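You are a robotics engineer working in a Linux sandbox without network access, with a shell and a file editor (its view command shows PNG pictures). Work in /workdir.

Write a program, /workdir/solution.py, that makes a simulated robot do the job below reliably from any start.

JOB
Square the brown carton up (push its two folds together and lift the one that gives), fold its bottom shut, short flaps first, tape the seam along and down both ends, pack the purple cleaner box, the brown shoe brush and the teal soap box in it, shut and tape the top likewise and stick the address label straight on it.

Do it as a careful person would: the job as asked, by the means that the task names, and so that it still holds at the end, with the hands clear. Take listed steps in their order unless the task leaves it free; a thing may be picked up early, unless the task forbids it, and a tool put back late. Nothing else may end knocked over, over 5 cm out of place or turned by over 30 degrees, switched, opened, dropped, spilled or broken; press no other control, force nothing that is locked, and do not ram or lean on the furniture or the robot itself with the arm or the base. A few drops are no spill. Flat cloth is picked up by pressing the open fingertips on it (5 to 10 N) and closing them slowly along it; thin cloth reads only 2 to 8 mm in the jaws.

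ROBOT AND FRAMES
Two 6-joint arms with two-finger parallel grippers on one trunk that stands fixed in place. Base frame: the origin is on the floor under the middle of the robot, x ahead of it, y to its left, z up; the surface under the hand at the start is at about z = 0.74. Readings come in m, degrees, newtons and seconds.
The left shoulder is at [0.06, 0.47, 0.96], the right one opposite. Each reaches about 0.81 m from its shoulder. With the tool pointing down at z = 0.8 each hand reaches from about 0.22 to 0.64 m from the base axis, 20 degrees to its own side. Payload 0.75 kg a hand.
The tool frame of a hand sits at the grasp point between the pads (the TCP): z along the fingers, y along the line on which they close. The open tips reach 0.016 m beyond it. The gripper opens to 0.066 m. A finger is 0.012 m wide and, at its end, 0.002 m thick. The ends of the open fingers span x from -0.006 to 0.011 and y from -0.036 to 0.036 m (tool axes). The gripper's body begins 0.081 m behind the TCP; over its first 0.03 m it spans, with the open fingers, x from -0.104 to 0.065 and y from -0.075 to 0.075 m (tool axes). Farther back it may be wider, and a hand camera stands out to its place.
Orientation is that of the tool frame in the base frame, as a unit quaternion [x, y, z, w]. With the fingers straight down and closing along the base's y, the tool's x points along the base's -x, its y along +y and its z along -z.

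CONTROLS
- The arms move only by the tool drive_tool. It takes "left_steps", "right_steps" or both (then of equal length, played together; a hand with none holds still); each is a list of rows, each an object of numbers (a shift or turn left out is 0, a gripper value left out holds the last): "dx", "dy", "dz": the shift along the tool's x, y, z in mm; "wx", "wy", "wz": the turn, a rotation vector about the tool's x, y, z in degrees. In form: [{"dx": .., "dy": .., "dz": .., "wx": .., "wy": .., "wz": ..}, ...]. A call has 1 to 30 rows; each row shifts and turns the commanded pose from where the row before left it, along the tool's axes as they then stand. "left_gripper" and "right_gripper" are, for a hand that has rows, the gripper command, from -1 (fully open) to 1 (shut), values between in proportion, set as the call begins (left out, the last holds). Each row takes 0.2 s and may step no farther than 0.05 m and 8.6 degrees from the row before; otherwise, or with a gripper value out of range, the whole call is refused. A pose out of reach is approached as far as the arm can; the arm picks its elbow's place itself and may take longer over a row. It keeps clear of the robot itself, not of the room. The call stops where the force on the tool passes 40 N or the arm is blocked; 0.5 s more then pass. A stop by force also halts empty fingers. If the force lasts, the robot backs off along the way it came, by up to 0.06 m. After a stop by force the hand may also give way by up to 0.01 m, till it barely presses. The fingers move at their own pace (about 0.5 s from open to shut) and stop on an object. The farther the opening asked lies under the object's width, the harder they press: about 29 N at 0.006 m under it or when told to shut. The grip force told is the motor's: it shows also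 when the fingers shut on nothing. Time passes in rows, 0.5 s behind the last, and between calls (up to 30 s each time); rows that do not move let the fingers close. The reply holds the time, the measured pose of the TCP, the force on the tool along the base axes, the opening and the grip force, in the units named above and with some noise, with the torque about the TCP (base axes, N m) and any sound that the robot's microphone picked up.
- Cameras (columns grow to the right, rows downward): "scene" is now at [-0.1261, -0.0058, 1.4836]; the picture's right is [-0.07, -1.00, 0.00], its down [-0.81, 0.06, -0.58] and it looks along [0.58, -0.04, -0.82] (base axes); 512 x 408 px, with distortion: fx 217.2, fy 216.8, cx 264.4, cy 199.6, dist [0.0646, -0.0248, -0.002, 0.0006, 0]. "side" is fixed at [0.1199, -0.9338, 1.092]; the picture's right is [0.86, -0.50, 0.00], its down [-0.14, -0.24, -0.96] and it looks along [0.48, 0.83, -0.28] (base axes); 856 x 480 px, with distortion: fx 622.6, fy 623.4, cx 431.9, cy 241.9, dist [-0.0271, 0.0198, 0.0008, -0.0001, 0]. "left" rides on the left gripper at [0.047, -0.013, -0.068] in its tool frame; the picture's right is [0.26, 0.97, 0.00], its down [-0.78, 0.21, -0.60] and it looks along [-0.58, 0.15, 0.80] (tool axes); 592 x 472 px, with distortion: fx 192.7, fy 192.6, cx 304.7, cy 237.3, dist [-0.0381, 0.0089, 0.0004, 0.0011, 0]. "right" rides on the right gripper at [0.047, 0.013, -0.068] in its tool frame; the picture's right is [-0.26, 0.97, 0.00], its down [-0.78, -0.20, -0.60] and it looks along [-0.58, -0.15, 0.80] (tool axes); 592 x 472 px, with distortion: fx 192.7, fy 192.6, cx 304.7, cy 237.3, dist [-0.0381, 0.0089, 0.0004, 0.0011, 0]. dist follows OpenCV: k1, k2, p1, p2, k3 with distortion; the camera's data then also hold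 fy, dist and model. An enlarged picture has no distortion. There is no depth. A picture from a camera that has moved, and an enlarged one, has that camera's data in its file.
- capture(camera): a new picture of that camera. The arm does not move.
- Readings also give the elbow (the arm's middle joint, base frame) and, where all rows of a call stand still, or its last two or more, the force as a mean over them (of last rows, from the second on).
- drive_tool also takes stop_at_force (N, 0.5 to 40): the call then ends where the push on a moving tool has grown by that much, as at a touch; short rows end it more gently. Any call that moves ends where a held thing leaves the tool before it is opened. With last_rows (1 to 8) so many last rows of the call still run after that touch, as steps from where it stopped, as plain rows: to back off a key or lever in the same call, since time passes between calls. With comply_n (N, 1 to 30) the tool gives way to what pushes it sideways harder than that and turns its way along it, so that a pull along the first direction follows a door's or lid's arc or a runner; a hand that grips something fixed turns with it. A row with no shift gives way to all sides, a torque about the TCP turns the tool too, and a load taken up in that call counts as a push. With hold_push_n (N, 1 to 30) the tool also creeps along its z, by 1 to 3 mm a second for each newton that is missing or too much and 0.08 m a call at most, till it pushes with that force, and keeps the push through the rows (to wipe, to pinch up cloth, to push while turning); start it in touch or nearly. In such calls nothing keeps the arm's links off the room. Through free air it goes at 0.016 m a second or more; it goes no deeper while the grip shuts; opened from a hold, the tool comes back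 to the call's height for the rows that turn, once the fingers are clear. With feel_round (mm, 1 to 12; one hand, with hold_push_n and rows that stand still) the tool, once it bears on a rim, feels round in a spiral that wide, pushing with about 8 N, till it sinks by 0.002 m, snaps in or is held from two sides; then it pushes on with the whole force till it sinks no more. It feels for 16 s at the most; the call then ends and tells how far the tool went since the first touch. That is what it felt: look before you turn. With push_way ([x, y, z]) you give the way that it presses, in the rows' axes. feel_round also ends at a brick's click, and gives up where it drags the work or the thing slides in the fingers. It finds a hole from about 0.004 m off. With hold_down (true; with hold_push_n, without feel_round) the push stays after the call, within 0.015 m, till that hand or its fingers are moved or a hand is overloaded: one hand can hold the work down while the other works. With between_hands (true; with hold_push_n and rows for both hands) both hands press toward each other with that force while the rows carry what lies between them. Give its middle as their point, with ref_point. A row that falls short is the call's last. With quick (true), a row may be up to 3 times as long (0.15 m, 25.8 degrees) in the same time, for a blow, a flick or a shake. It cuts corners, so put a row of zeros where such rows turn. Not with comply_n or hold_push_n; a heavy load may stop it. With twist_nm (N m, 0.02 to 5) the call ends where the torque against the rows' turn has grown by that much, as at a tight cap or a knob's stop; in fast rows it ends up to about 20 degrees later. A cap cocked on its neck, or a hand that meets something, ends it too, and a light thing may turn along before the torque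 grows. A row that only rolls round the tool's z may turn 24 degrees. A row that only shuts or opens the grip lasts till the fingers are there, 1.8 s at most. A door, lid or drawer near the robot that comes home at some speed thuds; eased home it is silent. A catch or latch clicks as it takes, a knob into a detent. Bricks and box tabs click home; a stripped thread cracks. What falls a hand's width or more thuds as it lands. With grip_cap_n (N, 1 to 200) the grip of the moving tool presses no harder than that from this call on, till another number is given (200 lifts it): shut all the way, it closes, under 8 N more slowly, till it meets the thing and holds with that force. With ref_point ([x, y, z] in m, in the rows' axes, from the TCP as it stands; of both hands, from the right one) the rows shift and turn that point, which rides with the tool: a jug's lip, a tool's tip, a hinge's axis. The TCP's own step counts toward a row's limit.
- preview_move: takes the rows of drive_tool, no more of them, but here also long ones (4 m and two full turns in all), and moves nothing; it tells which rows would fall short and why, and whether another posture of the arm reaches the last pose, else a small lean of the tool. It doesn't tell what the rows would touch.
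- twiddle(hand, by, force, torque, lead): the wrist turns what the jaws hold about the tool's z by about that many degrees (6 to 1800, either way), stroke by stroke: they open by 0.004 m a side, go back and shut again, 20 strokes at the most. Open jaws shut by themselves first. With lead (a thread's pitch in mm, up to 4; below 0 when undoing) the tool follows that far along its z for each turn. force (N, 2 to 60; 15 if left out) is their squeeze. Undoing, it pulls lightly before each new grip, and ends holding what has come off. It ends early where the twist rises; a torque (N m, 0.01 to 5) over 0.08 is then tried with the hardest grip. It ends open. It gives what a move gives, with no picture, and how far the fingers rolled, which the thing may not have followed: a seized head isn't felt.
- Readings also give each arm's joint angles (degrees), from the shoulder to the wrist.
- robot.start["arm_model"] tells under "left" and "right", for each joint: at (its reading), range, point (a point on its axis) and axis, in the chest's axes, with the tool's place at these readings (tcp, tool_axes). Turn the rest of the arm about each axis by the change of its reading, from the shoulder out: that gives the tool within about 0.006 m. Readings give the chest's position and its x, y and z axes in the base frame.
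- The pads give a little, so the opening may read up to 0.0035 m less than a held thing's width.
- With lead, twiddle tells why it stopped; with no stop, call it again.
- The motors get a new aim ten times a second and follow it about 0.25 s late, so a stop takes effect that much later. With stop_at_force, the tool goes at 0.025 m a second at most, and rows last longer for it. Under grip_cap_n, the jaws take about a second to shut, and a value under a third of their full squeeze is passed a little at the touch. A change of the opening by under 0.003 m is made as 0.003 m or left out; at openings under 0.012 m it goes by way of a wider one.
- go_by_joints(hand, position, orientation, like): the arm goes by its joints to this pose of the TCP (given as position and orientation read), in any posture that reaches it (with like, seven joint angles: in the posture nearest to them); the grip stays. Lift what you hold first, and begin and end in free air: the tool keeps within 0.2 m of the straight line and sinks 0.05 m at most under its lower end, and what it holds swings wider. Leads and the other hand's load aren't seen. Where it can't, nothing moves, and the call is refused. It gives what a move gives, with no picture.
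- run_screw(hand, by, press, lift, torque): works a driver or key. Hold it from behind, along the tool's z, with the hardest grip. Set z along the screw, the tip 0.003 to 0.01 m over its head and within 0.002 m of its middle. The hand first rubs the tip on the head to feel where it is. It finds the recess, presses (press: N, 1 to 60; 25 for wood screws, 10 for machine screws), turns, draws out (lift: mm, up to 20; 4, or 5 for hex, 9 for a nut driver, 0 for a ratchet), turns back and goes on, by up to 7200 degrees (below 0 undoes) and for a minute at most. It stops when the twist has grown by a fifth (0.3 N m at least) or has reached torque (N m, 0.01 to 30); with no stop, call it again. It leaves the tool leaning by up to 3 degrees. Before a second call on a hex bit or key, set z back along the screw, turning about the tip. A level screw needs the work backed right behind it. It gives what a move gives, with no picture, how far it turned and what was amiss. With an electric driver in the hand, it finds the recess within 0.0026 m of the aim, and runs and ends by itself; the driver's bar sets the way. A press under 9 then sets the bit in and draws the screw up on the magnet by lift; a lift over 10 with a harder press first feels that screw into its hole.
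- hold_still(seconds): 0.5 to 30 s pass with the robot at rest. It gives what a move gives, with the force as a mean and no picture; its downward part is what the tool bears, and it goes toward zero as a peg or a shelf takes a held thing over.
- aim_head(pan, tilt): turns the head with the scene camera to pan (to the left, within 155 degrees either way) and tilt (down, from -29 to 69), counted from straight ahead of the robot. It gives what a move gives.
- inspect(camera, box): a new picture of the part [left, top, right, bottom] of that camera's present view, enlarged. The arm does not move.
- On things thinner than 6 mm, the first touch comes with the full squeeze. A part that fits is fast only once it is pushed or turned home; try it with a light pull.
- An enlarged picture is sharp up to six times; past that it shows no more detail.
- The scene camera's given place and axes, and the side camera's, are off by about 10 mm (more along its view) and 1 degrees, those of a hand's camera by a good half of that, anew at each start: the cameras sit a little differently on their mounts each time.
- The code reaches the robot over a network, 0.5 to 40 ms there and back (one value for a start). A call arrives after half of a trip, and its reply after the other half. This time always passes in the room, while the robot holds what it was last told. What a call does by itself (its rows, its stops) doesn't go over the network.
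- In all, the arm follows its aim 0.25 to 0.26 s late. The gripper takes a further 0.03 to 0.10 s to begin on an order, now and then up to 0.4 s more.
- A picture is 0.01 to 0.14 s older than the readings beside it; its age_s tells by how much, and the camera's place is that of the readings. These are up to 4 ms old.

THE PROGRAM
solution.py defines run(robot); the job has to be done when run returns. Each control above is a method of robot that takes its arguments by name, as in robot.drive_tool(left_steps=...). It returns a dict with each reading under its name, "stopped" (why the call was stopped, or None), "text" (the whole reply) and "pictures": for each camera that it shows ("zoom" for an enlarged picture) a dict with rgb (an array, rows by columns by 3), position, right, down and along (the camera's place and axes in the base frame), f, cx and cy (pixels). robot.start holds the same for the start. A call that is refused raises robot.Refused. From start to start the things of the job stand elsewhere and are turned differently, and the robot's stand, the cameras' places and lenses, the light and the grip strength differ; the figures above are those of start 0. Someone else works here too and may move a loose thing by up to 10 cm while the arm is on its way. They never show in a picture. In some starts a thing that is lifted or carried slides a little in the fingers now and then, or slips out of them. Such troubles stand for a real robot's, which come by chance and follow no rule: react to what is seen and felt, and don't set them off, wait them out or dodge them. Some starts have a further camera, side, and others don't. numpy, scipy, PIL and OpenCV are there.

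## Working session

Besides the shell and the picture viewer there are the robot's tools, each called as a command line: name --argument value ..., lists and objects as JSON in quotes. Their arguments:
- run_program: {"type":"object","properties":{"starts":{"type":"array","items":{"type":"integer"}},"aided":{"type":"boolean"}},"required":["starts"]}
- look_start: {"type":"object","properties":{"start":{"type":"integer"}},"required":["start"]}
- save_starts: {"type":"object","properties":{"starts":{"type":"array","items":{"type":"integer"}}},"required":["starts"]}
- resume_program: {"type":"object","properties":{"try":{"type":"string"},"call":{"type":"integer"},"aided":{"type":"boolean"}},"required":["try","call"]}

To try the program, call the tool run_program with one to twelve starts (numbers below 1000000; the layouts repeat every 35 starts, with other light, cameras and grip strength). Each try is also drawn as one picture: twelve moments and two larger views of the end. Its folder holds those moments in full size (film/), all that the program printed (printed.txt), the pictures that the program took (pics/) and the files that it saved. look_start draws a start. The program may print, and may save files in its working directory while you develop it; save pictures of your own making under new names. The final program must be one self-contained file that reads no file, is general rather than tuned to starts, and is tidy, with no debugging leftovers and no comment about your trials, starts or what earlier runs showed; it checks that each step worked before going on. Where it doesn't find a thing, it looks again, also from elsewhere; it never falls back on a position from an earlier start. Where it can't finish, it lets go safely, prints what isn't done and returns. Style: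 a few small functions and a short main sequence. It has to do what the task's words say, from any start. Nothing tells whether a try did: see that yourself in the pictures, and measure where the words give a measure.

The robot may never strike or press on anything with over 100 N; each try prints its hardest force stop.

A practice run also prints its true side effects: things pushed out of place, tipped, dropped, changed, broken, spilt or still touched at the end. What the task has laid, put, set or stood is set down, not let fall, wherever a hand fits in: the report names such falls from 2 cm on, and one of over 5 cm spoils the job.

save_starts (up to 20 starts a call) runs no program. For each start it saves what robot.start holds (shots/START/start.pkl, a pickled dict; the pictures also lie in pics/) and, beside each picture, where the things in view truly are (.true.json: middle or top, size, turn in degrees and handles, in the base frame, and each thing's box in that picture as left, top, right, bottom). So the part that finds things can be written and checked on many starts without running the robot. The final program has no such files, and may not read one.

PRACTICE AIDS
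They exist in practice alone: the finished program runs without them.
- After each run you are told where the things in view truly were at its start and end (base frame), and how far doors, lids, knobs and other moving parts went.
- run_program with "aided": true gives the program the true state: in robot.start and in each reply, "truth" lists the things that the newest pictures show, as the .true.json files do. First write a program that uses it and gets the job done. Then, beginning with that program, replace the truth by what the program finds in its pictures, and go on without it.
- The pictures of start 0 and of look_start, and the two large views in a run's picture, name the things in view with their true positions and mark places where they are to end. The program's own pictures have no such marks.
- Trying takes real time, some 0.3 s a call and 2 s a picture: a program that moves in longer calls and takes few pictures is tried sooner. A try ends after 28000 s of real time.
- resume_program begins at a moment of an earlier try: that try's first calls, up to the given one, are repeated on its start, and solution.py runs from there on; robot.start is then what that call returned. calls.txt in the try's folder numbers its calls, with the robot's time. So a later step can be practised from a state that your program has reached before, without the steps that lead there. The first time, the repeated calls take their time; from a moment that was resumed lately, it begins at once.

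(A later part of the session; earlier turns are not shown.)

```bash
cd /workdir; cp -r src src_bak_108; cat src/g_job.py; cat src/m_main.py
```

```text
# ------------------------------------------------------------------ the table and what stands on it

STRIP = ("far end", "seam", "near end")


class Job:
    """The robot, and what is known of the things."""

    def __init__(self, robot):
        self.robot, self.rig = robot, Rig(robot)
        self.eyes = Eyes(self.rig)
        self.edge = self.label = self.gun = self.gun_place = self.carton = None
        self.goods = {}                     # those that still lie on the table
        self.lifted = None                  # the name of the last one that was taken for packing
        self.bare = dict.fromkeys(STRIP, 0)     # what is still to be taped on the upper side, and how much higher
        self.passes = 0                     # how often the gun has gone over that side
        self.roller_error = 0.0             # how much lower the gun's roller is than the arm makes out
        self.put_back = None                # how to be rid of what the hands hold

    def find_carton(self, guess=None):
        self.carton = self.eyes.find(guess or self.carton)
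        return self.carton

    def approach(self, thing, hover, **how):
        """Brings the hands to hover(thing) and returns the thing as seen then; follows it if it was moved."""
        for _ in range(4):
            self.rig.swing(hover(thing), **how)
            before, thing = thing, self.eyes.find(thing)
            if thing.is_at(before, .012, 8):
                return thing
        raise Failed(f"the {thing.name} does not stay put")

    def obstacles(self, but):
        """Points on everything on the table but this thing."""
        carton = self.carton.flat() if isinstance(self.carton, Sleeve) else self.carton
        things = [thing for thing in (carton, *self.goods.values()) if thing.name != but.name]
        return np.vstack([self.eyes.clutter + UP * .04, self.label.with_feeder(), *(t.points() for t in things)])


def front_edge(view):
    """The x at which the table begins: there the mat begins, and is brighter than its own front face."""
    xs = np.arange(.17, .42, .003)
    grid = cuboid(xs, np.arange(-.44, .06, .02), (TABLE,))
    on_mat, light = (view.sample(image, grid).reshape(len(xs), -1) for image in (view.kind == MAT, view.light))
    first = xs[np.argmax(on_mat.mean(1) > .3)]
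    level = np.percentile(light, 25, axis=1)
    return xs[2:-2][np.argmax((level[4:] - level[:-4]) * (np.abs(xs[2:-2] - first - .005) < .018))]


def clutter_in(view, edge):
    """Points over those parts of the left side of the table that are not bare."""
    covered = cv2.morphologyEx(1 - np.isin(view.kind, (MAT, PALE)).astype(np.uint8), cv2.MORPH_OPEN, disc(3))
    grid = cuboid(np.arange(edge + .02, .66, .01), np.arange(.2, .8, .01), (TABLE,))
    return grid[(view.sample(covered, grid) > 0) & np.isin(view.sample(view.kind, grid), (TEAL, DARK, TAPE, RED))]


def find_gun(job):
    job.gun = job.eyes.find(searched(job.eyes.look(vec(.45, -.33, TABLE), .44), Gun(.45, -.4, 0), .33))
    return job.gun


def without_cloth(view):
    """Blots out teal patches that are far larger than the soap box."""
    teal = view.kind == TEAL
    _, patches, sizes, _ = cv2.connectedComponentsWithStats(teal.astype(np.uint8))
    view.kind[teal & (sizes[patches, cv2.CC_STAT_AREA] > 2 * view.outline(SOAP.solids()).sum())] = DARK
    return view


def get_ready(job):
    rig, eyes = job.rig, job.eyes
    calibrate_mount(eyes, RIGHT)
    for hand in SIDE:
        rig.jump(hand, REST[hand])
    rig.grip(dict.fromkeys(SIDE, OPEN))
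    calibrate_mount(eyes, RIGHT)
    calibrate(rig, eyes)


def survey(job):
    eyes = job.eyes
    job.rig.swing(REST)
    left, middle, right = (eyes.look(vec(.45, y, TABLE), .44) for y in (.45, .1, -.33))
    job.edge = front_edge(right)
    job.label = eyes.find(searched(middle, Label(.57, .1, 0), .25))
    job.goods = {good.name: eyes.find(searched(without_cloth(middle), good, .3)) for good in (CLEANER, BRUSH, SOAP)}
    eyes.clutter = np.array([point for point in clutter_in(left, job.edge)
                             if job.goods[SOAP.name].distance(point[None]) > .04]).reshape(-1, 3)
    job.gun_place = find_gun(job)
    job.find_carton(searched(right, Sleeve(.45, -.15, -90), .3))


def squaring_spot(job):
    """Where the flat carton lies well for both hands, clear of the gun."""
    gun = job.gun.points()
    for y in np.arange(-.11, .1, .01):
        spot = Sleeve(job.edge + .105, y, -90)
        hand = at_fold(spot, RIGHT, 35, .28, -.005)
        if spot.flat().distance(gun) > .025 and hand_clearance(hand, OPEN, gun) > .015:
            break
    return spot


def lacking_room(box):
    """How far the carton has to go along its seam for the gun to fit between it and the robot's platform."""
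    return 0 if box.legs else max(0, .2335 - (box.x - .195) / cos(box.yaw))


def work_spot(job, legs):
    """Where the carton stands on its top flaps or on its bottom: in reach of both hands, clear of the feeder."""
    obstacles = np.vstack([job.obstacles(job.carton), (job.gun or job.gun_place).points()])
    held = gun_in_tool(40, 0, 0, 0, .006)
    held = held[0] + held[1] @ ROLLER, held[1]

    def margin(box):
        turning = spit(box, box.middle - TABLE, 0, .08) if legs else spit(box, .054, 180, .08)
        left = [turning[LEFT], spit(box, .195, 90, .066)[LEFT], folding(box, 100)[LEFT]]
        left += [on_long_flaps(box)[LEFT]] if legs else [packing_pose(box, good) for good in (CLEANER, SOAP)]
        right = [rolling(box, held, .126, -.02, 0, -4, 0), rolling(box, held, -.14, .02, 0, 68, 0)]
        gun_lane = Thing(*box.at(.135)[:2], box.yaw, (.1, .08, 0))
        at_last = box.moved(heading(box.yaw)[0] * lacking_room(box))
        left += [folding(at_last, 100)[LEFT]]
        return min(.025, *(spare_reach(LEFT, pose) for pose in left), *(spare_reach(RIGHT, pose) for pose in right),
                   *(hand_clearance(pose, OPEN, obstacles) for pose in turning.values()),
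                   box.distance(obstacles) - .005, at_last.distance(obstacles), legs + gun_lane.distance(obstacles),
                   legs + hand_clearance(label_pinch(job.label), .03, at_last.points()))

    yaws = np.arange(-12, np.interp(job.edge, (.23, .33), (-25, -34)), -4)
    spots = [Box(max(job.edge + .108, .355), y, yaw, legs=legs) for y in np.arange(-.11, .02, .02) for yaw in yaws]
    return max(spots, key=lambda box: margin(box) - abs(box.yaw + 20) * 2e-4 - abs(box.y + .05 + .03 * legs) * .02)


# ------------------------------------------------------------------ the job

TRIES = 6


def tried(job, move):
    """Whether a move on the way out of trouble succeeded."""
    try:
        move()
    except (Failed, job.robot.Refused) as trouble:
        print(f"While letting go: {trouble}")
        return False
    return True


def let_go(job):
    """Sets down what the hands hold, and takes them out of the way."""
    rig = job.rig
    for _ in range(TRIES):
        if not job.put_back or not rig.holds() or tried(job, job.put_back):
            break
    job.put_back = None
    for move in (lambda: rig.grip({h: min(rig.width(h) + .03, OPEN) * (rig.width(h) > .002) for h in SIDE}),
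                 lambda: rig.move(backed(rig.poses(), .04), step=.02),
                 lambda: rig.move(at_least(rig.poses(), 1.03)),
                 lambda: rig.jump(LEFT, READY[LEFT]), lambda: rig.jump(RIGHT, READY[RIGHT])):
        tried(job, move)


def attempt(job, step, *arguments):
    """Does a step, with a few more tries if it fails."""
    for _ in range(TRIES):
        try:
            return step(job, *arguments)
        except (Failed, job.robot.Refused) as trouble:
            print(f"{step.__name__}: {trouble}")
            let_go(job)
    raise GaveUp


def seal_bottom(job):
    seal(job, shut_long_flaps)


def seal_top(job):
    seal(job, shut_top)


STEPS = [("calibrate", get_ready), ("look the table over", survey), ("clear the work place", clear_table),
         ("square the carton up", square_up), ("stand it on its top flaps", stand_up),
         ("fold the short bottom flaps", crease_bottom), ("turn it to the gun", turn_to_work),
         ("shut and tape the bottom", seal_bottom), ("turn it over", turn_over), ("open the top", open_top),
         *((f"pack the {name}", pack, name) for name in PACKING),
         ("fold the short top flaps", crease_top), ("shut and tape the top", seal_top),
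         ("take the label", take_label), ("stick it on", lay_label), ("press it down", press_label)]


def run(robot):
    job = Job(robot)
    for number, (_, step, *arguments) in enumerate(STEPS):
        try:
            attempt(job, step, *arguments)
        except GaveUp:
            print("Not done: " + "; ".join(name for name, *_ in STEPS[number:]))
            return
    let_go(job)
```

```bash
cd /workdir; cat src/k_tape.py
```

```text
# ------------------------------------------------------------------ taping

SEAM = [(along, 0) for along in np.linspace(-.096, .096, 17)]
NEAR_END, FAR_END = ([(along, -.012), (along, -.031), (along, -.051)] for along in (-.114, .114))
BESIDE = (-.055, -.045, -.038, .038, .045, .055)
AT_END = .126                               # from the carton's middle to the roller's, when that touches an end
FAR_STROKES = np.array([(-.031, -.031), (-.039, -.055), (-.016, -.008)])    # from which height to which
NEAR_STROKES = np.array([(-.029, -.029), (-.035, -.055), (-.016, -.007)])
ON_TOP = [(lean, 0) for lean in range(46)]
LYING = sorted(itertools.product(range(56, 86), range(-15, 1)), key=lambda way: -5 * way[0] - way[1])


def on_handle(gun, angle=0, reach=ROLLER[0] - GUN_GRIP[0]):
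    """The right hand on the gun's handle, with the handle raised by this angle about the nose."""
    grip = GUN_GRIP + vec(ROLLER[0] - GUN_GRIP[0] - reach * cos(angle), 0, GUN_HEIGHT + reach * sin(angle))
    return {RIGHT: rolled_within(RIGHT, (gun.place(grip), rot_z(gun.yaw) @ rot_x(180)), -167, 167)}


def rolling(box, held, along, height, across, lean, tilt):
    """The right hand's pose with the roller at this place over the top; the handle leans back and tilts right."""
    u, w = heading(box.yaw)
    nose = tilted(u, lean)
    R = turn(u * tilt) @ np.column_stack([nose, np.cross(-w, nose), -w]) @ held[1].T
    return box.at(along, across, box.top + height) - R @ held[0], R


def on_far_end(height, depth, aside=0.0):
    """Where to aim the roller to press at this height: the deeper, the more it sinks and drifts to the right."""
    press = max(depth, 0)
    return AT_END - depth, height + .29 * press, aside + .1 * press, [(-4 - 160 * press, tilt) for tilt in range(26)]


def on_near_end(height, depth, aside=0.0):
    """Likewise; here the roller drifts to the left, the more the lower it is."""
    return depth - AT_END, height, aside + .002 + .17 * min(height, 0), LYING


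def see_gun(job):
    if not job.rig.holds():
        raise Failed("the tape gun has slipped out")
    return held_gun(job.eyes.from_hand(RIGHT), job.rig.pose(RIGHT))


def take_gun(job):
    """Raises the handle with a light grip, so that the gun swivels in the jaws till its nose is well ahead of them."""
    rig = job.rig
    gun = job.gun = job.approach(job.gun, lambda g: raised(on_handle(g), .15), jaws={RIGHT: .055})
    rig.swing(raised(on_handle(gun), .12))
    rig.move(raised(on_handle(gun), .04), settle=True)
    rig.move(on_handle(gun), step=.015, settle=True)
    rig.take([RIGHT], .012, .03)
    rig.take([RIGHT], .012, .03, force=13)
    job.gun, job.put_back = None, lambda: lay_gun_down(job)
    rig.move(*(on_handle(gun, angle) for angle in (15, 30, 42)), step=.025)
    rig.take([RIGHT], .012, .03)
    rig.move(raised(on_handle(gun, 40), .1), step=.025)


def lay_gun_down(job):
    """Sets the gun's nose where it lay, and lowers the handle about it."""
    rig, place, roller = job.rig, job.gun_place, see_gun(job)[0]
    rig.draw_in(RIGHT, max(0, job.carton.top + .13 - place_of(RIGHT, rig.joints(RIGHT), roller)[2]))
    clear = place.moved(vec(0, np.clip(job.carton.y - .27 - place.y, 0, .08), 0))     # of the things beside the mat
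    rig.swing(raised(on_handle(clear, 40), .07), roller)
    rig.move(raised(on_handle(place, 40), .07))
    ahead, _, below = see_gun(job)[0]
    angle, reach = math.degrees(math.atan2(below, ahead)), math.hypot(ahead, below)
    rig.move(raised(on_handle(place, angle, reach), .03), settle=True)
    with suppress(Stopped):
        rig.move(*(raised(on_handle(place, angle * part, reach), .003) for part in (1, .5, 0)), step=.01)
    job.put_back, job.gun = None, place
    rig.grip({RIGHT: .055})
    rig.move(raised(on_handle(place, 0, reach), .16), step=.03)


class Strip:
    """Leads the roller over a shut carton, from its far end toward the robot.

    A place of the roller is (along, height, across, ways); ways are leans and tilts of the handle, the best first.
    """

    def __init__(self, job):
        self.job, self.rig, self.held = job, job.rig, see_gun(job)

    def pose(self, along, height, across=0.0, ways=ON_TOP):
        height += self.job.roller_error if ways is ON_TOP else min(self.job.roller_error, 0)
        for way in ways:
            pose = rolling(self.job.carton, self.held, along, height, across, *way)
            if np.linalg.norm(to_wrist(RIGHT, pose)) < .548 and off_body(pose) > .008:
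                break
        return {RIGHT: leaning(RIGHT, pose, .58)}

    def insist(self, move, *poses, **how):
        """Friction may stop a move, and the robot may keep the hand a little off its own body."""
        for _ in range(3):
            with suppress(Stopped):
                return move(*poses, **how)
            hold_down(self.job)             # a stop also ends the left hand's push
        if np.linalg.norm(self.rig.pose(RIGHT)[0] - poses[-1][RIGHT][0]) > .025:
            raise Failed("the tape gun is held up")

    def roll(self, *places, step=.007, settle=False):
        self.insist(self.rig.move, *(self.pose(*place) for place in places), step=step, settle=settle)

    def line_up(self):
        pose = self.rig.pose(RIGHT)
        self.held = lined_up(self.job.eyes.look(pose[0] + pose[1] @ self.held[0] * .3, .22), pose, self.held)

    def look(self):
        """Finds out how the gun has shifted in the jaws."""
        self.held = see_gun(self.job)
        self.line_up()

    def hover(self, *place):
        self.insist(self.rig.swing, self.pose(*place), point=self.held[0])
        self.look()
        self.roll(place, step=.03, settle=True)

    def tack(self):
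        """Shuts the right flap with the roller, and fixes both with a short piece; feels the top's height by it."""
        self.hover(.06, .13, -.02)
        self.hover(.06, .075, -.013)
        self.roll((.06, .04, -.013), (.06, .015), (.06, -.012, .002), (-.035, -.012, .003), step=.008)
        roller = place_of(RIGHT, self.rig.joints(RIGHT), see_gun(self.job)[0])
        self.job.roller_error = np.clip(roller[2] - self.job.carton.top - .01, -.02, .008)
        self.roll((-.03, .15), step=.025)

    def stroke(self, place, start, end, aside, depths):
        """Presses the roller on an end, harder and harder till the tape is heard to take; returns how deep."""
        self.roll(place(start, -.016, aside), step=.012)
        self.look()
        self.roll(place(start, -.016, aside), step=.03, settle=True)
        self.rig.heard.clear()
        for depth in depths:
            self.roll(place(start, depth, aside))
            if "rip" in self.rig.heard:
                break
        self.roll(place(end, depth, aside))
        self.roll(place(end, 0, aside), place(end, -.016, aside), step=.012)
        return depth if "rip" in self.rig.heard else None

    def down_end(self, place, strokes, depths):
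        """Tapes an end in strokes, with a rip for every 2 cm; those after the first need to be little harder."""
        enough, rips = depths[-1], 0
        for start, end in strokes:
            for aside, lower in ((0, 0), (-.005, .006), (.005, -.002)):
                depth = self.stroke(place, start - lower, end - lower, aside, [d for d in depths if d <= enough])
                rips += self.rig.heard.count("rip")
                enough = depths[-1] if depth is None else max(depth + .011, depths[2])
                if depth is not None or rips >= len(strokes):
                    break
                self.job.find_carton()

    def far_end(self):
        self.hover(.15, .06)
        self.roll(on_far_end(-.02, -.021), step=.035)
        self.down_end(on_far_end, FAR_STROKES + self.job.bare["far end"], (0, .028, .038, .047))
        self.roll(on_far_end(.02, -.02), (.14, .04), step=.02)
        self.job.find_carton()

    def seam(self):
        """The arm gives way sideways as it presses; that is measured and made up for as the roller goes."""
        again = self.job.passes % 4
        give, w, farther = .006, heading(self.job.carton.yaw)[1], (0, .007, .012, .004)[again]
        self.hover(.094 + farther, .035)
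        for along in np.linspace(.094 + farther, -.097 - farther / 2, 5):
            self.roll((along, -.011 - .002 * again, np.interp(along, (.05, .09), (.006, .002)) - give), step=.008)
            self.line_up()
            (p, R), (goal, aimed) = self.rig.pose(RIGHT), self.rig.goal(RIGHT)
            give = np.clip((p - goal + (R - aimed) @ self.held[0]) @ w, 0, .012)
        self.roll((-.097, .03), step=.012)

    def shove(self, yaw):
        """Pushes the carton on a bit with the roller, and back to this yaw; the left hand goes along above its flap."""
        box, by = self.job.carton, min(lacking_room(self.job.carton) + .011, .04)
        pushed, aside = box.moved(heading(box.yaw)[0] * by), np.clip((box.yaw - yaw) * .002, -.012, .012)
        self.roll(on_near_end(-.016, -.016, aside), step=.012)
        self.look()
        self.roll(on_near_end(-.016, -.016, aside), step=.03, settle=True)
        with suppress(Stopped):
            self.rig.move(folding(box, 75, [LEFT], .034), step=.01)
            self.rig.move(self.pose(*on_near_end(-.016, by, aside)) | folding(pushed, 75, [LEFT], .034), step=.007)
        self.job.carton = pushed
        self.roll(on_near_end(-.016, -.022), on_near_end(.02, -.022), step=.012)
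        if abs(self.job.find_carton().yaw - yaw) > 14:
            raise Failed("the carton has turned aside")

    def near_end(self):
        self.hover(-.11, .04, 0, LYING)
        self.roll(on_near_end(.02, -.016), step=.012)
        before = self.job.carton
        for _ in range(5):
            if lacking_room(self.job.carton) > .008:
                self.shove(before.yaw)
        if self.job.carton is not before:
            hold_down(self.job)
        strokes = NEAR_STROKES if lacking_room(self.job.carton) < .012 else NEAR_STROKES[::2]
        self.down_end(on_near_end, strokes + self.job.bare["near end"], (.009, .013, .017, .021))

    def tear_off(self):
        """Draws the tape over the blade, and takes the gun out of the head camera's way."""
        self.rig.move(raised({RIGHT: self.rig.pose(RIGHT)}, .14), step=.025)
        self.held = see_gun(self.job)
        self.rig.swing(self.pose(0, .15, -.16), self.held[0])


def taped(view, box, places):
    """For each place on the seam's line, as (along, height): whether it is redder than the card beside it."""
    redness = np.where(np.isin(view.kind, (CARD, TAPE, WOOD)), view.hue[..., 0], np.nan)

    def shown(along, height, acrosses, otherwise):
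        points = np.array([box.at(along, across, box.top + height) for across in acrosses])
        return np.nanmedian(np.append(view.sample(redness, points), otherwise))

    return np.array([shown(*place, (.001, .005, .009, .013), 0) > shown(*place, BESIDE, HUES[CARD][0]) + .05
                     for place in places])


def head_sees(job, places):
    return taped(job.eyes.look(job.carton.at(z=job.carton.top), .2), job.carton, places)


def behind(box):
    """The right hand beyond the far end, with its camera looking back between the open fingers."""
    u = heading(box.yaw)[0]
    pose = leaning(RIGHT, (box.at(.175, -.005, box.top + .005), frame(tilted(u, 12), u)))
    return {RIGHT: rolled_within(RIGHT, pose, -167, 167)}


def far_end_taped(job):
    rig, box = job.rig, job.find_carton()
    rig.swing(raised(behind(box), .1), jaws={RIGHT: OPEN})
    rig.move(behind(box), settle=True)
    view = job.eyes.from_hand(RIGHT)
    rig.move(raised(behind(box), .12))
    return taped(view, fitted(view, box), FAR_END)


def tack_down(job, strip):
    for _ in range(4):
        if head_sees(job, SEAM[:13]).sum() > 3:
            return job.find_carton(replace(job.carton, right=90))
        strip.tack()
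    raise Failed("the tape does not take")


def lay_tape(job):
    """Goes over what is bare."""
    strip = Strip(job)
    tack_down(job, strip)
    for name, lay in zip(STRIP, (strip.far_end, strip.seam, strip.near_end)):
        if name in job.bare:
            lay()
            del job.bare[name]
    strip.tear_off()
    job.passes += 1


def find_bare(job):
    """What is still to be taped, and how much higher to aim there; after two passes, 4 cm down an end will do."""
    far, needed = far_end_taped(job), 3 if job.passes < 2 else 2
    job.rig.swing({RIGHT: READY[RIGHT]})
    seen = far[:needed], head_sees(job, SEAM), head_sees(job, NEAR_END)[:needed]
    return {name: .007 * (int(places[-1]) - int(places[0])) for name, places in zip(STRIP, seen) if not places.all()}


def put_right(job):
    """Sets a carton whose flaps are tacked shut where the gun gets at what is still bare."""
    if min(job.carton.left, job.carton.right) < 80:
        return
    box, spot = job.find_carton(), work_spot(job, job.carton.legs)
    if set(job.bare) == {"near end"}:
        spot = spot.moved(heading(spot.yaw)[0] * lacking_room(spot))
    if not box.is_at(spot, .035, 10):
        spot = box.toward(spot, 1)
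        unsqueeze(job, spot, *squeeze(job, spot))
        job.rig.swing(READY)


def seal(job, shut):
    """Shuts the long flaps, and tapes the seam and both ends while the left hand holds the carton."""
    rig = job.rig
    if job.bare:
        if job.gun is None:                 # it has slipped out
            rig.swing(REST)
            find_gun(job)
        put_right(job)
        shut(job)
        take_gun(job)
        job.find_carton()
        lay_tape(job)
        lay_gun_down(job)
        lifted = raised({LEFT: rig.pose(LEFT)}, .02)
        rig.move(lifted, raised(backed(lifted, .07), .02), step=.02)
    job.bare = find_bare(job)
    if job.bare:
        raise Failed("tape is missing on the " + " and the ".join(sorted(job.bare)))
    job.bare, job.passes = dict.fromkeys(STRIP, 0), 0
```

```bash
cd /workdir; cat src/i_erect.py; grep -n "!!\|^==" runs/108_start2140/log.txt | cut -c1-220 | head -60
```

```text
# ------------------------------------------------------------------ squaring the carton and standing it up

def both(pose_of):
    return {hand: pose_of(hand) for hand in SIDE}


def pressing_flat(sleeve, hands):
    """Fingertips on the flat carton: the right ones on its middle, or those of each hand near a fold."""
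    places = {LEFT: (-.08, 210), RIGHT: (.17, 270)} if LEFT in hands else {RIGHT: (.085, 270)}
    return {hand: leaning(hand, by_tip(sleeve.at(along, 0, TABLE + .013), frame(-UP, heading(sleeve.yaw + roll)[0])))
            for hand, (along, roll) in places.items()}


def slide_flat(job):
    """Slides the flat carton to where both folds are free; it takes both hands to turn it."""
    rig, spot = job.rig, squaring_spot(job)
    for _ in range(5):
        if job.find_carton().is_at(spot, .012, 7):
            return
        upright = all(-pressing_flat(s, SIDE)[LEFT][1][2, 2] > cos(19) for s in (job.carton, spot))
        jaws = {LEFT: 0, RIGHT: OPEN} if upright and abs(job.carton.yaw - spot.yaw) > 5 else {RIGHT: OPEN}
        sleeve = job.approach(job.carton, lambda s: raised(pressing_flat(s, jaws), .1), jaws=jaws)
        clear = sleeve.moved(-unit(vec(1, 1, 0)) * max(0, .03 - sleeve.flat().distance(job.label.with_feeder())))
        way = sleeve, clear, replace(clear.toward(spot, .3), x=min(clear.x, spot.x + (clear.x - spot.x) * .3)), spot
        rig.move(raised(pressing_flat(sleeve, jaws), .025))
        lift = rig.touch(pressing_flat(sleeve, jaws))
        with suppress(Stopped):
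            rig.move(*(pushing({hand: shifted(pose, UP * lift[hand]) for hand, pose in pressing_flat(s, jaws).items()},
                               -10 * UP) for s in way), step=.015)
        rig.move(raised({hand: rig.pose(hand) for hand in jaws}, .14))
        job.carton = spot
    if not job.find_carton().is_at(spot, .025, 10):
        raise Failed("the flat carton does not slide to its place")


def at_fold(sleeve, hand, tilt, along, height):
    """The shut left fingers, or the lower of the open right ones, pointing at a fold of the lying carton."""
    u, v = heading(sleeve.yaw)
    R = frame(tilted(SIDE[hand] * u, tilt), -v)
    return by_tip(sleeve.at(along, 0, TABLE + height) + R[:, 1] * (OPEN / 2 if hand == RIGHT else 0), R)


def shearing(sleeve, shear, lift, slack=0.0):
    """The left hand as a stop at one fold, and the right one on the arc of the fold that gives."""
    tilt, along, height = (np.interp(shear, (18, 40, 60, 90, 100, 108, 124), values) for values in (
        (40, 40, 45, 62, 62, 62, 62), (-.104, -.109, -.114, -.114, -.12, -.17, -.28),
        (.0025, .0025, .004, .03, .03, .07, .14)))
    radius, press = np.interp(shear, (15, 60), (.15, .146)) + slack, np.interp(shear, (15, 40, 70), (.01, .006, .002))
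    return {LEFT: at_fold(sleeve, LEFT, tilt, along, height + lift[LEFT]),
            RIGHT: at_fold(sleeve, RIGHT, 35, HALF_LENGTH + radius * cos(shear) - press,
                           .004 + radius * sin(shear) + lift[RIGHT])}


def beside_folds(sleeve, height):
    return {LEFT: at_fold(sleeve, LEFT, 40, -.128, height), RIGHT: at_fold(sleeve, RIGHT, 35, .278, height)}


def square_up(job):
    """Pushes the folds together, lifts the right one, and bends the carton past square, as it springs back."""
    rig = job.rig
    if job.find_carton(replace(job.carton, shear=job.carton.shear + 1)).shear < 12:
        job.carton = replace(job.carton, shear=2)
        slide_flat(job)
    sleeve = job.approach(job.carton, lambda s: beside_folds(s, .1), jaws={LEFT: 0, RIGHT: OPEN})
    rig.move(beside_folds(sleeve, .025))
    lift, first = rig.touch(beside_folds(sleeve, 0)), min(sleeve.shear, 80)
    rig.move(beside_folds(sleeve, .012 + .15 * sin(first - 2)) | {LEFT: beside_folds(sleeve, .01)[LEFT]}, step=.02)
    sleeve = sleeve.moved(-heading(sleeve.yaw)[0] * .02)        # it is pushed up against the left hand
    rig.move(shearing(sleeve, first, lift, .04), step=.015, settle=True)
    rig.move(*(shearing(sleeve, first + more, lift) for more in (0, 5, 10, 16, 23)), step=.007)
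    if rig.lag(LEFT) + rig.lag(RIGHT) > .026:
        raise Failed("the folds do not give")
    job.carton = replace(sleeve, shear=60)
    rig.move(*(shearing(sleeve, shear, lift) for shear in range(36, 141, 8) if shear > first + 23), step=.018)
    rig.wait(12)
    rig.move(*({RIGHT: shearing(sleeve, shear, lift, slack)[RIGHT]} for shear, slack in (
        (128, .014), (115, .024), (100, .03), (85, .04), (65, .09))), step=.025)
    if not 80 < job.find_carton(replace(sleeve, shear=90)).shear < 104:
        raise Failed("the carton is not square")


def pinching(pivot, yaw, upright, dip, back=0.0):
    """Both hands on the short bottom flaps of the carton, turned up so far about the far edge of its front wall."""
    u, v, up = (rot_z(yaw) @ rot_x(-upright)).T
    middle, way = pivot - v * (HALF_TUBE + .095 + back) + up * (.079 + back), v * cos(dip) - up * sin(dip)
    return both(lambda hand: by_tip(middle - SIDE[hand] * u * .112, frame(way + SIDE[hand] * u * .2, -up)))


def far_edge(sleeve):
    return sleeve.at(HALF_WIDTH * cos(sleeve.shear), HALF_TUBE)


def standing(sleeve, spot, dip, part):
    """The hands part of the way to standing the carton at this spot; it rocks upright from there."""
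    pivot = far_edge(sleeve) * (1 - part) + spot.at(0, -.079) * part + UP * .025
    return pinching(pivot, sleeve.toward(spot, part).yaw, 79 * part, dip)


def best_dip(sleeve, spot):
    """How steeply the hands are to point down: enough to keep off the robot's platform, and within their reach."""
    def margin(dip):
        poses = [*pinching(far_edge(sleeve), sleeve.yaw, 0, dip).items(), *standing(sleeve, spot, dip, 1).items()]
        return min(.012, *(min(off_body(pose), spare_reach(hand, pose)) for hand, pose in poses))

    return max(range(24, 66, 2), key=margin)


def stand_up(job):
    """Stands the carton on its top flaps."""
    rig, spot = job.rig, Box(job.edge + .105, 0, -90)
    if isinstance(job.carton, Box):
        return

    def before_flaps(sleeve, back):
        return pinching(far_edge(sleeve), sleeve.yaw, 0, best_dip(sleeve, spot), back)

    rig.move(at_least(rig.poses(), 1.0))
    sleeve = job.approach(job.carton, lambda s: raised(before_flaps(s, .035), .12), jaws=dict.fromkeys(SIDE, .04))
    rig.move(before_flaps(sleeve, .035), settle=True)
    rig.move(before_flaps(sleeve, 0), step=.012, settle=True)
    rig.take(SIDE, .001, .014)
    dip = best_dip(sleeve, spot)
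    path = [standing(sleeve, spot, dip, part) for part in np.linspace(0, 1, 7)]
    job.put_back = lambda: rig.move(path[0], raised(path[0], -.02), step=.02)
    rig.move(*path, step=.025, settle=True)
    job.put_back, job.carton = None, spot
    with suppress(Stopped):
        rig.move(raised(path[-1], -.022), step=.005)
    rig.grip(dict.fromkeys(SIDE, .04))
    rig.move(raised(standing(sleeve, spot, min(dip, 36), 1), .045), step=.02)
    job.find_carton()
1:== 0 get_ready after call 2 t=1.4 real 2
15:== 1 survey after call 35 t=40.6 real 44
23:== 2 clear_table after call 46 t=47.6 real 60
79:== 3 square_up after call 100 t=129.4 real 131
101:!! square_up: stopped in row 8 (right hand): the force on the tool passed its limit at 40 N (
133:!! square_up: the carton is not square
162:!! square_up: stopped in row 8 (right hand): the force on the tool passed its limit at 40 N (
190:!! square_up: the folds do not give
219:!! square_up: the folds do not give
252:!! square_up: the carton is not square
258:!! Not done: square the carton up; stand it on its top flaps; fold the short bottom flaps; tu
```

```bash
cd /workdir; sed -n 79,165p runs/108_start2140/log.txt | cut -c1-200; ls runs/108_start2140 runs/108_start2140/film | head -40
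```

```text
== 3 square_up after call 100 t=129.4 real 131
     find pic34 square_up:3 carton (0.474 -0.008 -89) shear2 0.2s
     find pic35 slide_flat:4 carton (0.475 -0.008 -89) 0.1s
 103  133.3 slide_flat:8         d15 R[0 1 0] w66 F24 
     find pic36 slide_flat:8 carton (0.475 -0.008 -89) 0.1s
 105  134.6 slide_flat:11        d3  R[-2  0  0] w66 F3 
 106  135.7 slide_flat:12        d3  R[-1  1  0] w66 F5 
 107  136.6 slide_flat:12        d2  R[-1  1  2] w66 F10 
 108  137.6 slide_flat:12        d2  R[-1  1  5] w66 F11 
 109  141.7 slide_flat:14        d18 R[11  1 10] w65 F20 
 110  143.2 slide_flat:16        d5  R[ 2  1 -1] w66 F8 
     find pic37 slide_flat:4 carton (0.291 0.021 -90) 0.2s
 112  147.1 square_up:6          d16 L[0 0 0] w0 F10 R[0 0 0] w66 F12 
     find pic38 square_up:6 carton (0.291 0.021 -90) 0.1s
 114  148.6 square_up:7          d3  L[ 1 -2  1] w0 F9 R[ 1 -2  0] w66 F7 
 115  149.7 square_up:8          d3  L[ 0 -1  0] w0 F10 R[ 1 -2 -1] w66 F11 
 116  150.6 square_up:8          d2  L[ 0 -1  1] w0 F10 R[ 2 -1  0] w66 F9 
 117  151.5 square_up:8          d2  L[ 0 -2  0] w0 F10 R[ 2 -1  3] w66 F31 
 118  152.4 square_up:8          d2  L[ 1 -3  3] w0 F19 
 119  153.4 square_up:9          d2  L[ 0 -3  2] w0 F13 R[ 2 -2  0] w66 F13 
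 120  154.3 square_up:11         d2  L[ 0 -1 -1] w0 F10 R[-1 -1 -1] w66 F11 
 121  156.3 square_up:12         d17 L[ 2  0 -1] w0 F4 R[  4 -29 -61] w66 F1 stopped in row 8 (right hand):  at 40 N
!! square_up: stopped in row 8 (right hand): the force on the tool passed its limit at 40 N (
 122  157.5 tried:3              d3  L[0 0 0] w0 F4 R[0 0 1] w66 F1 
 123  158.8 tried:3              d4  L[ 4 -4  7] w0 F12 R[1 1 4] w66 F13 
 124  160.9 tried:3              d8  L[-4  1  7] w0 F7 R[-1 -2  2] w66 F8 
 125  162.4 tried:3              g0  L[-22 103   5] w0 F12 
 126  163.8 tried:3              g0  R[ -20 -131   -1] w66 F8 
     find pic39 square_up:3 carton (0.296 0.046 -90) shear3 0.2s
     find pic40 slide_flat:4 carton (0.297 0.045 -90) 0.1s
 129  167.0 slide_flat:8         d11 R[ 0 -1 -1] w66 F16 
     find pic41 slide_flat:8 carton (0.297 0.046 -89) 0.2s
 131  168.3 slide_flat:11        d3  R[-2  0  0] w66 F6 
 132  169.4 slide_flat:12        d3  R[-1  1  0] w66 F6 
 133  170.3 slide_flat:12        d2  R[-2  0  1] w66 F10 
 134  171.2 slide_flat:12        d2  R[-1  1  5] w66 F12 
 135  172.8 slide_flat:14        d5  R[ 5  6 10] w66 F16 
 136  174.3 slide_flat:16        d5  R[-1 -2  0] w66 F8 
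     find pic42 slide_flat:4 carton (0.286 0.027 -90) 0.1s
 138  177.7 square_up:6          d13 L[-1  2 -2] w0 F7 R[ 0  0 -1] w66 F12 
     find pic43 square_up:6 carton (0.286 0.027 -90) 0.1s
 140  178.9 square_up:7          d3  L[0 3 0] w0 F9 R[ 0  0 -2] w66 F5 
 141  180.1 square_up:8          d3  L[ 0  2 -1] w0 F11 R[-1  1 -2] w66 F10 
 142  181.0 square_up:8          d2  L[ 1  2 -1] w0 F10 R[ 0  1 -1] w66 F18 
 143  181.9 square_up:8          d2  L[ 1  1 -1] w0 F14 R[1 1 3] w66 F38 
 144  183.0 square_up:8          d2  L[3 1 3] w0 F30 
 145  183.9 square_up:9          d2  L[2 1 1] w0 F14 R[-3  0 -1] w66 F9 
 146  185.0 square_up:11         d2  L[-1  0 -1] w0 F11 R[0 0 0] w66 F7 
 147  188.9 square_up:12         d17 L[1 5 0] w0 F8 R[  4 -15 -11] w66 F23 
 148  195.4 square_up:16         d30 L[ -1 -13  -9] w0 F10 R[ -1 -35  27] w66 F14 
 149  197.0 square_up:16         d5  L[-1  1  0] w0 F9 R[ 0 -1 -1] w66 F15 
 150  209.5 square_up:17         h0  
 151  212.6 square_up:18         d13 R[-1 -1 -1] w66 F13 
     find pic46 square_up:20 carton (0.294 0.049 -88) 1.1s
!! square_up: the carton is not square
 155  214.8 tried:3              d3  L[1 2 2] w0 F4 R[-1 -1 -2] w66 F12 
 156  216.2 tried:3              d4  L[ 0 -1  0] w0 F9 R[ 0 -1  0] w66 F8 
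 157  217.7 tried:3              d5  L[-3 -2  0] w0 F8 R[-2  0 -1] w66 F9 
 158  219.6 tried:3              g0  L[-14 -94   5] w0 F11 
 159  220.9 tried:3              g0  R[  -6 -189    4] w66 F10 
     find pic47 square_up:3 carton (0.292 0.049 -88) shear3 0.2s
     find pic48 slide_flat:4 carton (0.294 0.049 -88) 0.1s
 162  224.0 slide_flat:8         d11 R[-1  0  1] w66 F15 
     find pic49 slide_flat:8 carton (0.294 0.049 -87) 0.1s
 164  225.2 slide_flat:11        d3  R[0 0 1] w66 F5 
 165  226.3 slide_flat:12        d3  R[0 0 0] w66 F5 
 166  227.2 slide_flat:12        d2  R[1 0 0] w66 F9 
 167  228.2 slide_flat:12        d2  R[1 1 5] w66 F12 
 168  229.7 slide_flat:14        d5  R[ 5  5 11] w66 F17 
 169  231.2 slide_flat:16        d5  R[ 2 -2  2] w66 F7 
     find pic50 slide_flat:4 carton (0.282 0.025 -89) 0.1s
 171  234.6 square_up:6          d13 L[-1  0 -3] w0 F5 R[0 2 2] w66 F13 
     find pic51 square_up:6 carton (0.282 0.026 -89) 0.1s
 173  236.0 square_up:7          d3  L[ 1  1 -1] w0 F9 R[-4  0  0] w66 F6 
 174  237.1 square_up:8          d3  L[0 1 0] w0 F10 R[-1  0 -1] w66 F9 
 175  238.2 square_up:8          d2  L[ 0  1 -1] w0 F10 R[-1  0 -1] w66 F15 
 176  239.1 square_up:8          d2  L[ 1  1 -1] w0 F15 R[-1  0  3] w66 F35 
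 177  240.0 square_up:8          d2  L[1 0 3] w0 F28 
 178  241.0 square_up:9          d2  L[3 1 2] w0 F12 R[-2  0 -1] w66 F11 
 179  241.9 square_up:11         d2  L[-1  1 -2] w0 F14 R[ 1 -1 -3] w66 F10 
 180  242.7 square_up:11         d1  L[-1 -1 -1] w0 F8 R[ 1  1 -1] w66 F13 
 181  246.6 square_up:12         d17 L[2 4 0] w0 F8 R[  6 -16 -10] w66 F26 
 182  248.6 square_up:16         d30 L[   3 -166 -135] w0 F8 R[  20 -235    5] w66 F7 stopped in row 8 (right hand):  at 40 N
!! square_up: stopped in row 8 (right hand): the force on the tool passed its limit at 40 N (
 183  249.8 tried:3              d3  L[-1  0 -1] w0 F9 R[-1 -1 -1] w66 F6 
 184  250.9 tried:3              d3  L[ 3 -5  6] w0 F13 R[-1  1  4] w66 F13 
 185  253.0 tried:3              d8  L[-3 -1  2] w0 F8 R[-2 -3  3] w66 F8 
runs/108_start2140:
calls.txt
data.pkl
film
film.png
finds.pkl
log.txt
pics
printed.txt
solution.py
states.pkl

runs/108_start2140/film:
00_0s.png
01_17s.png
02_48s.png
03_67s.png
04_92s.png
05_111s.png
06_142s.png
07_168s.png
08_221s.png
09_262s.png
10_326s.png
11_381s.png
```

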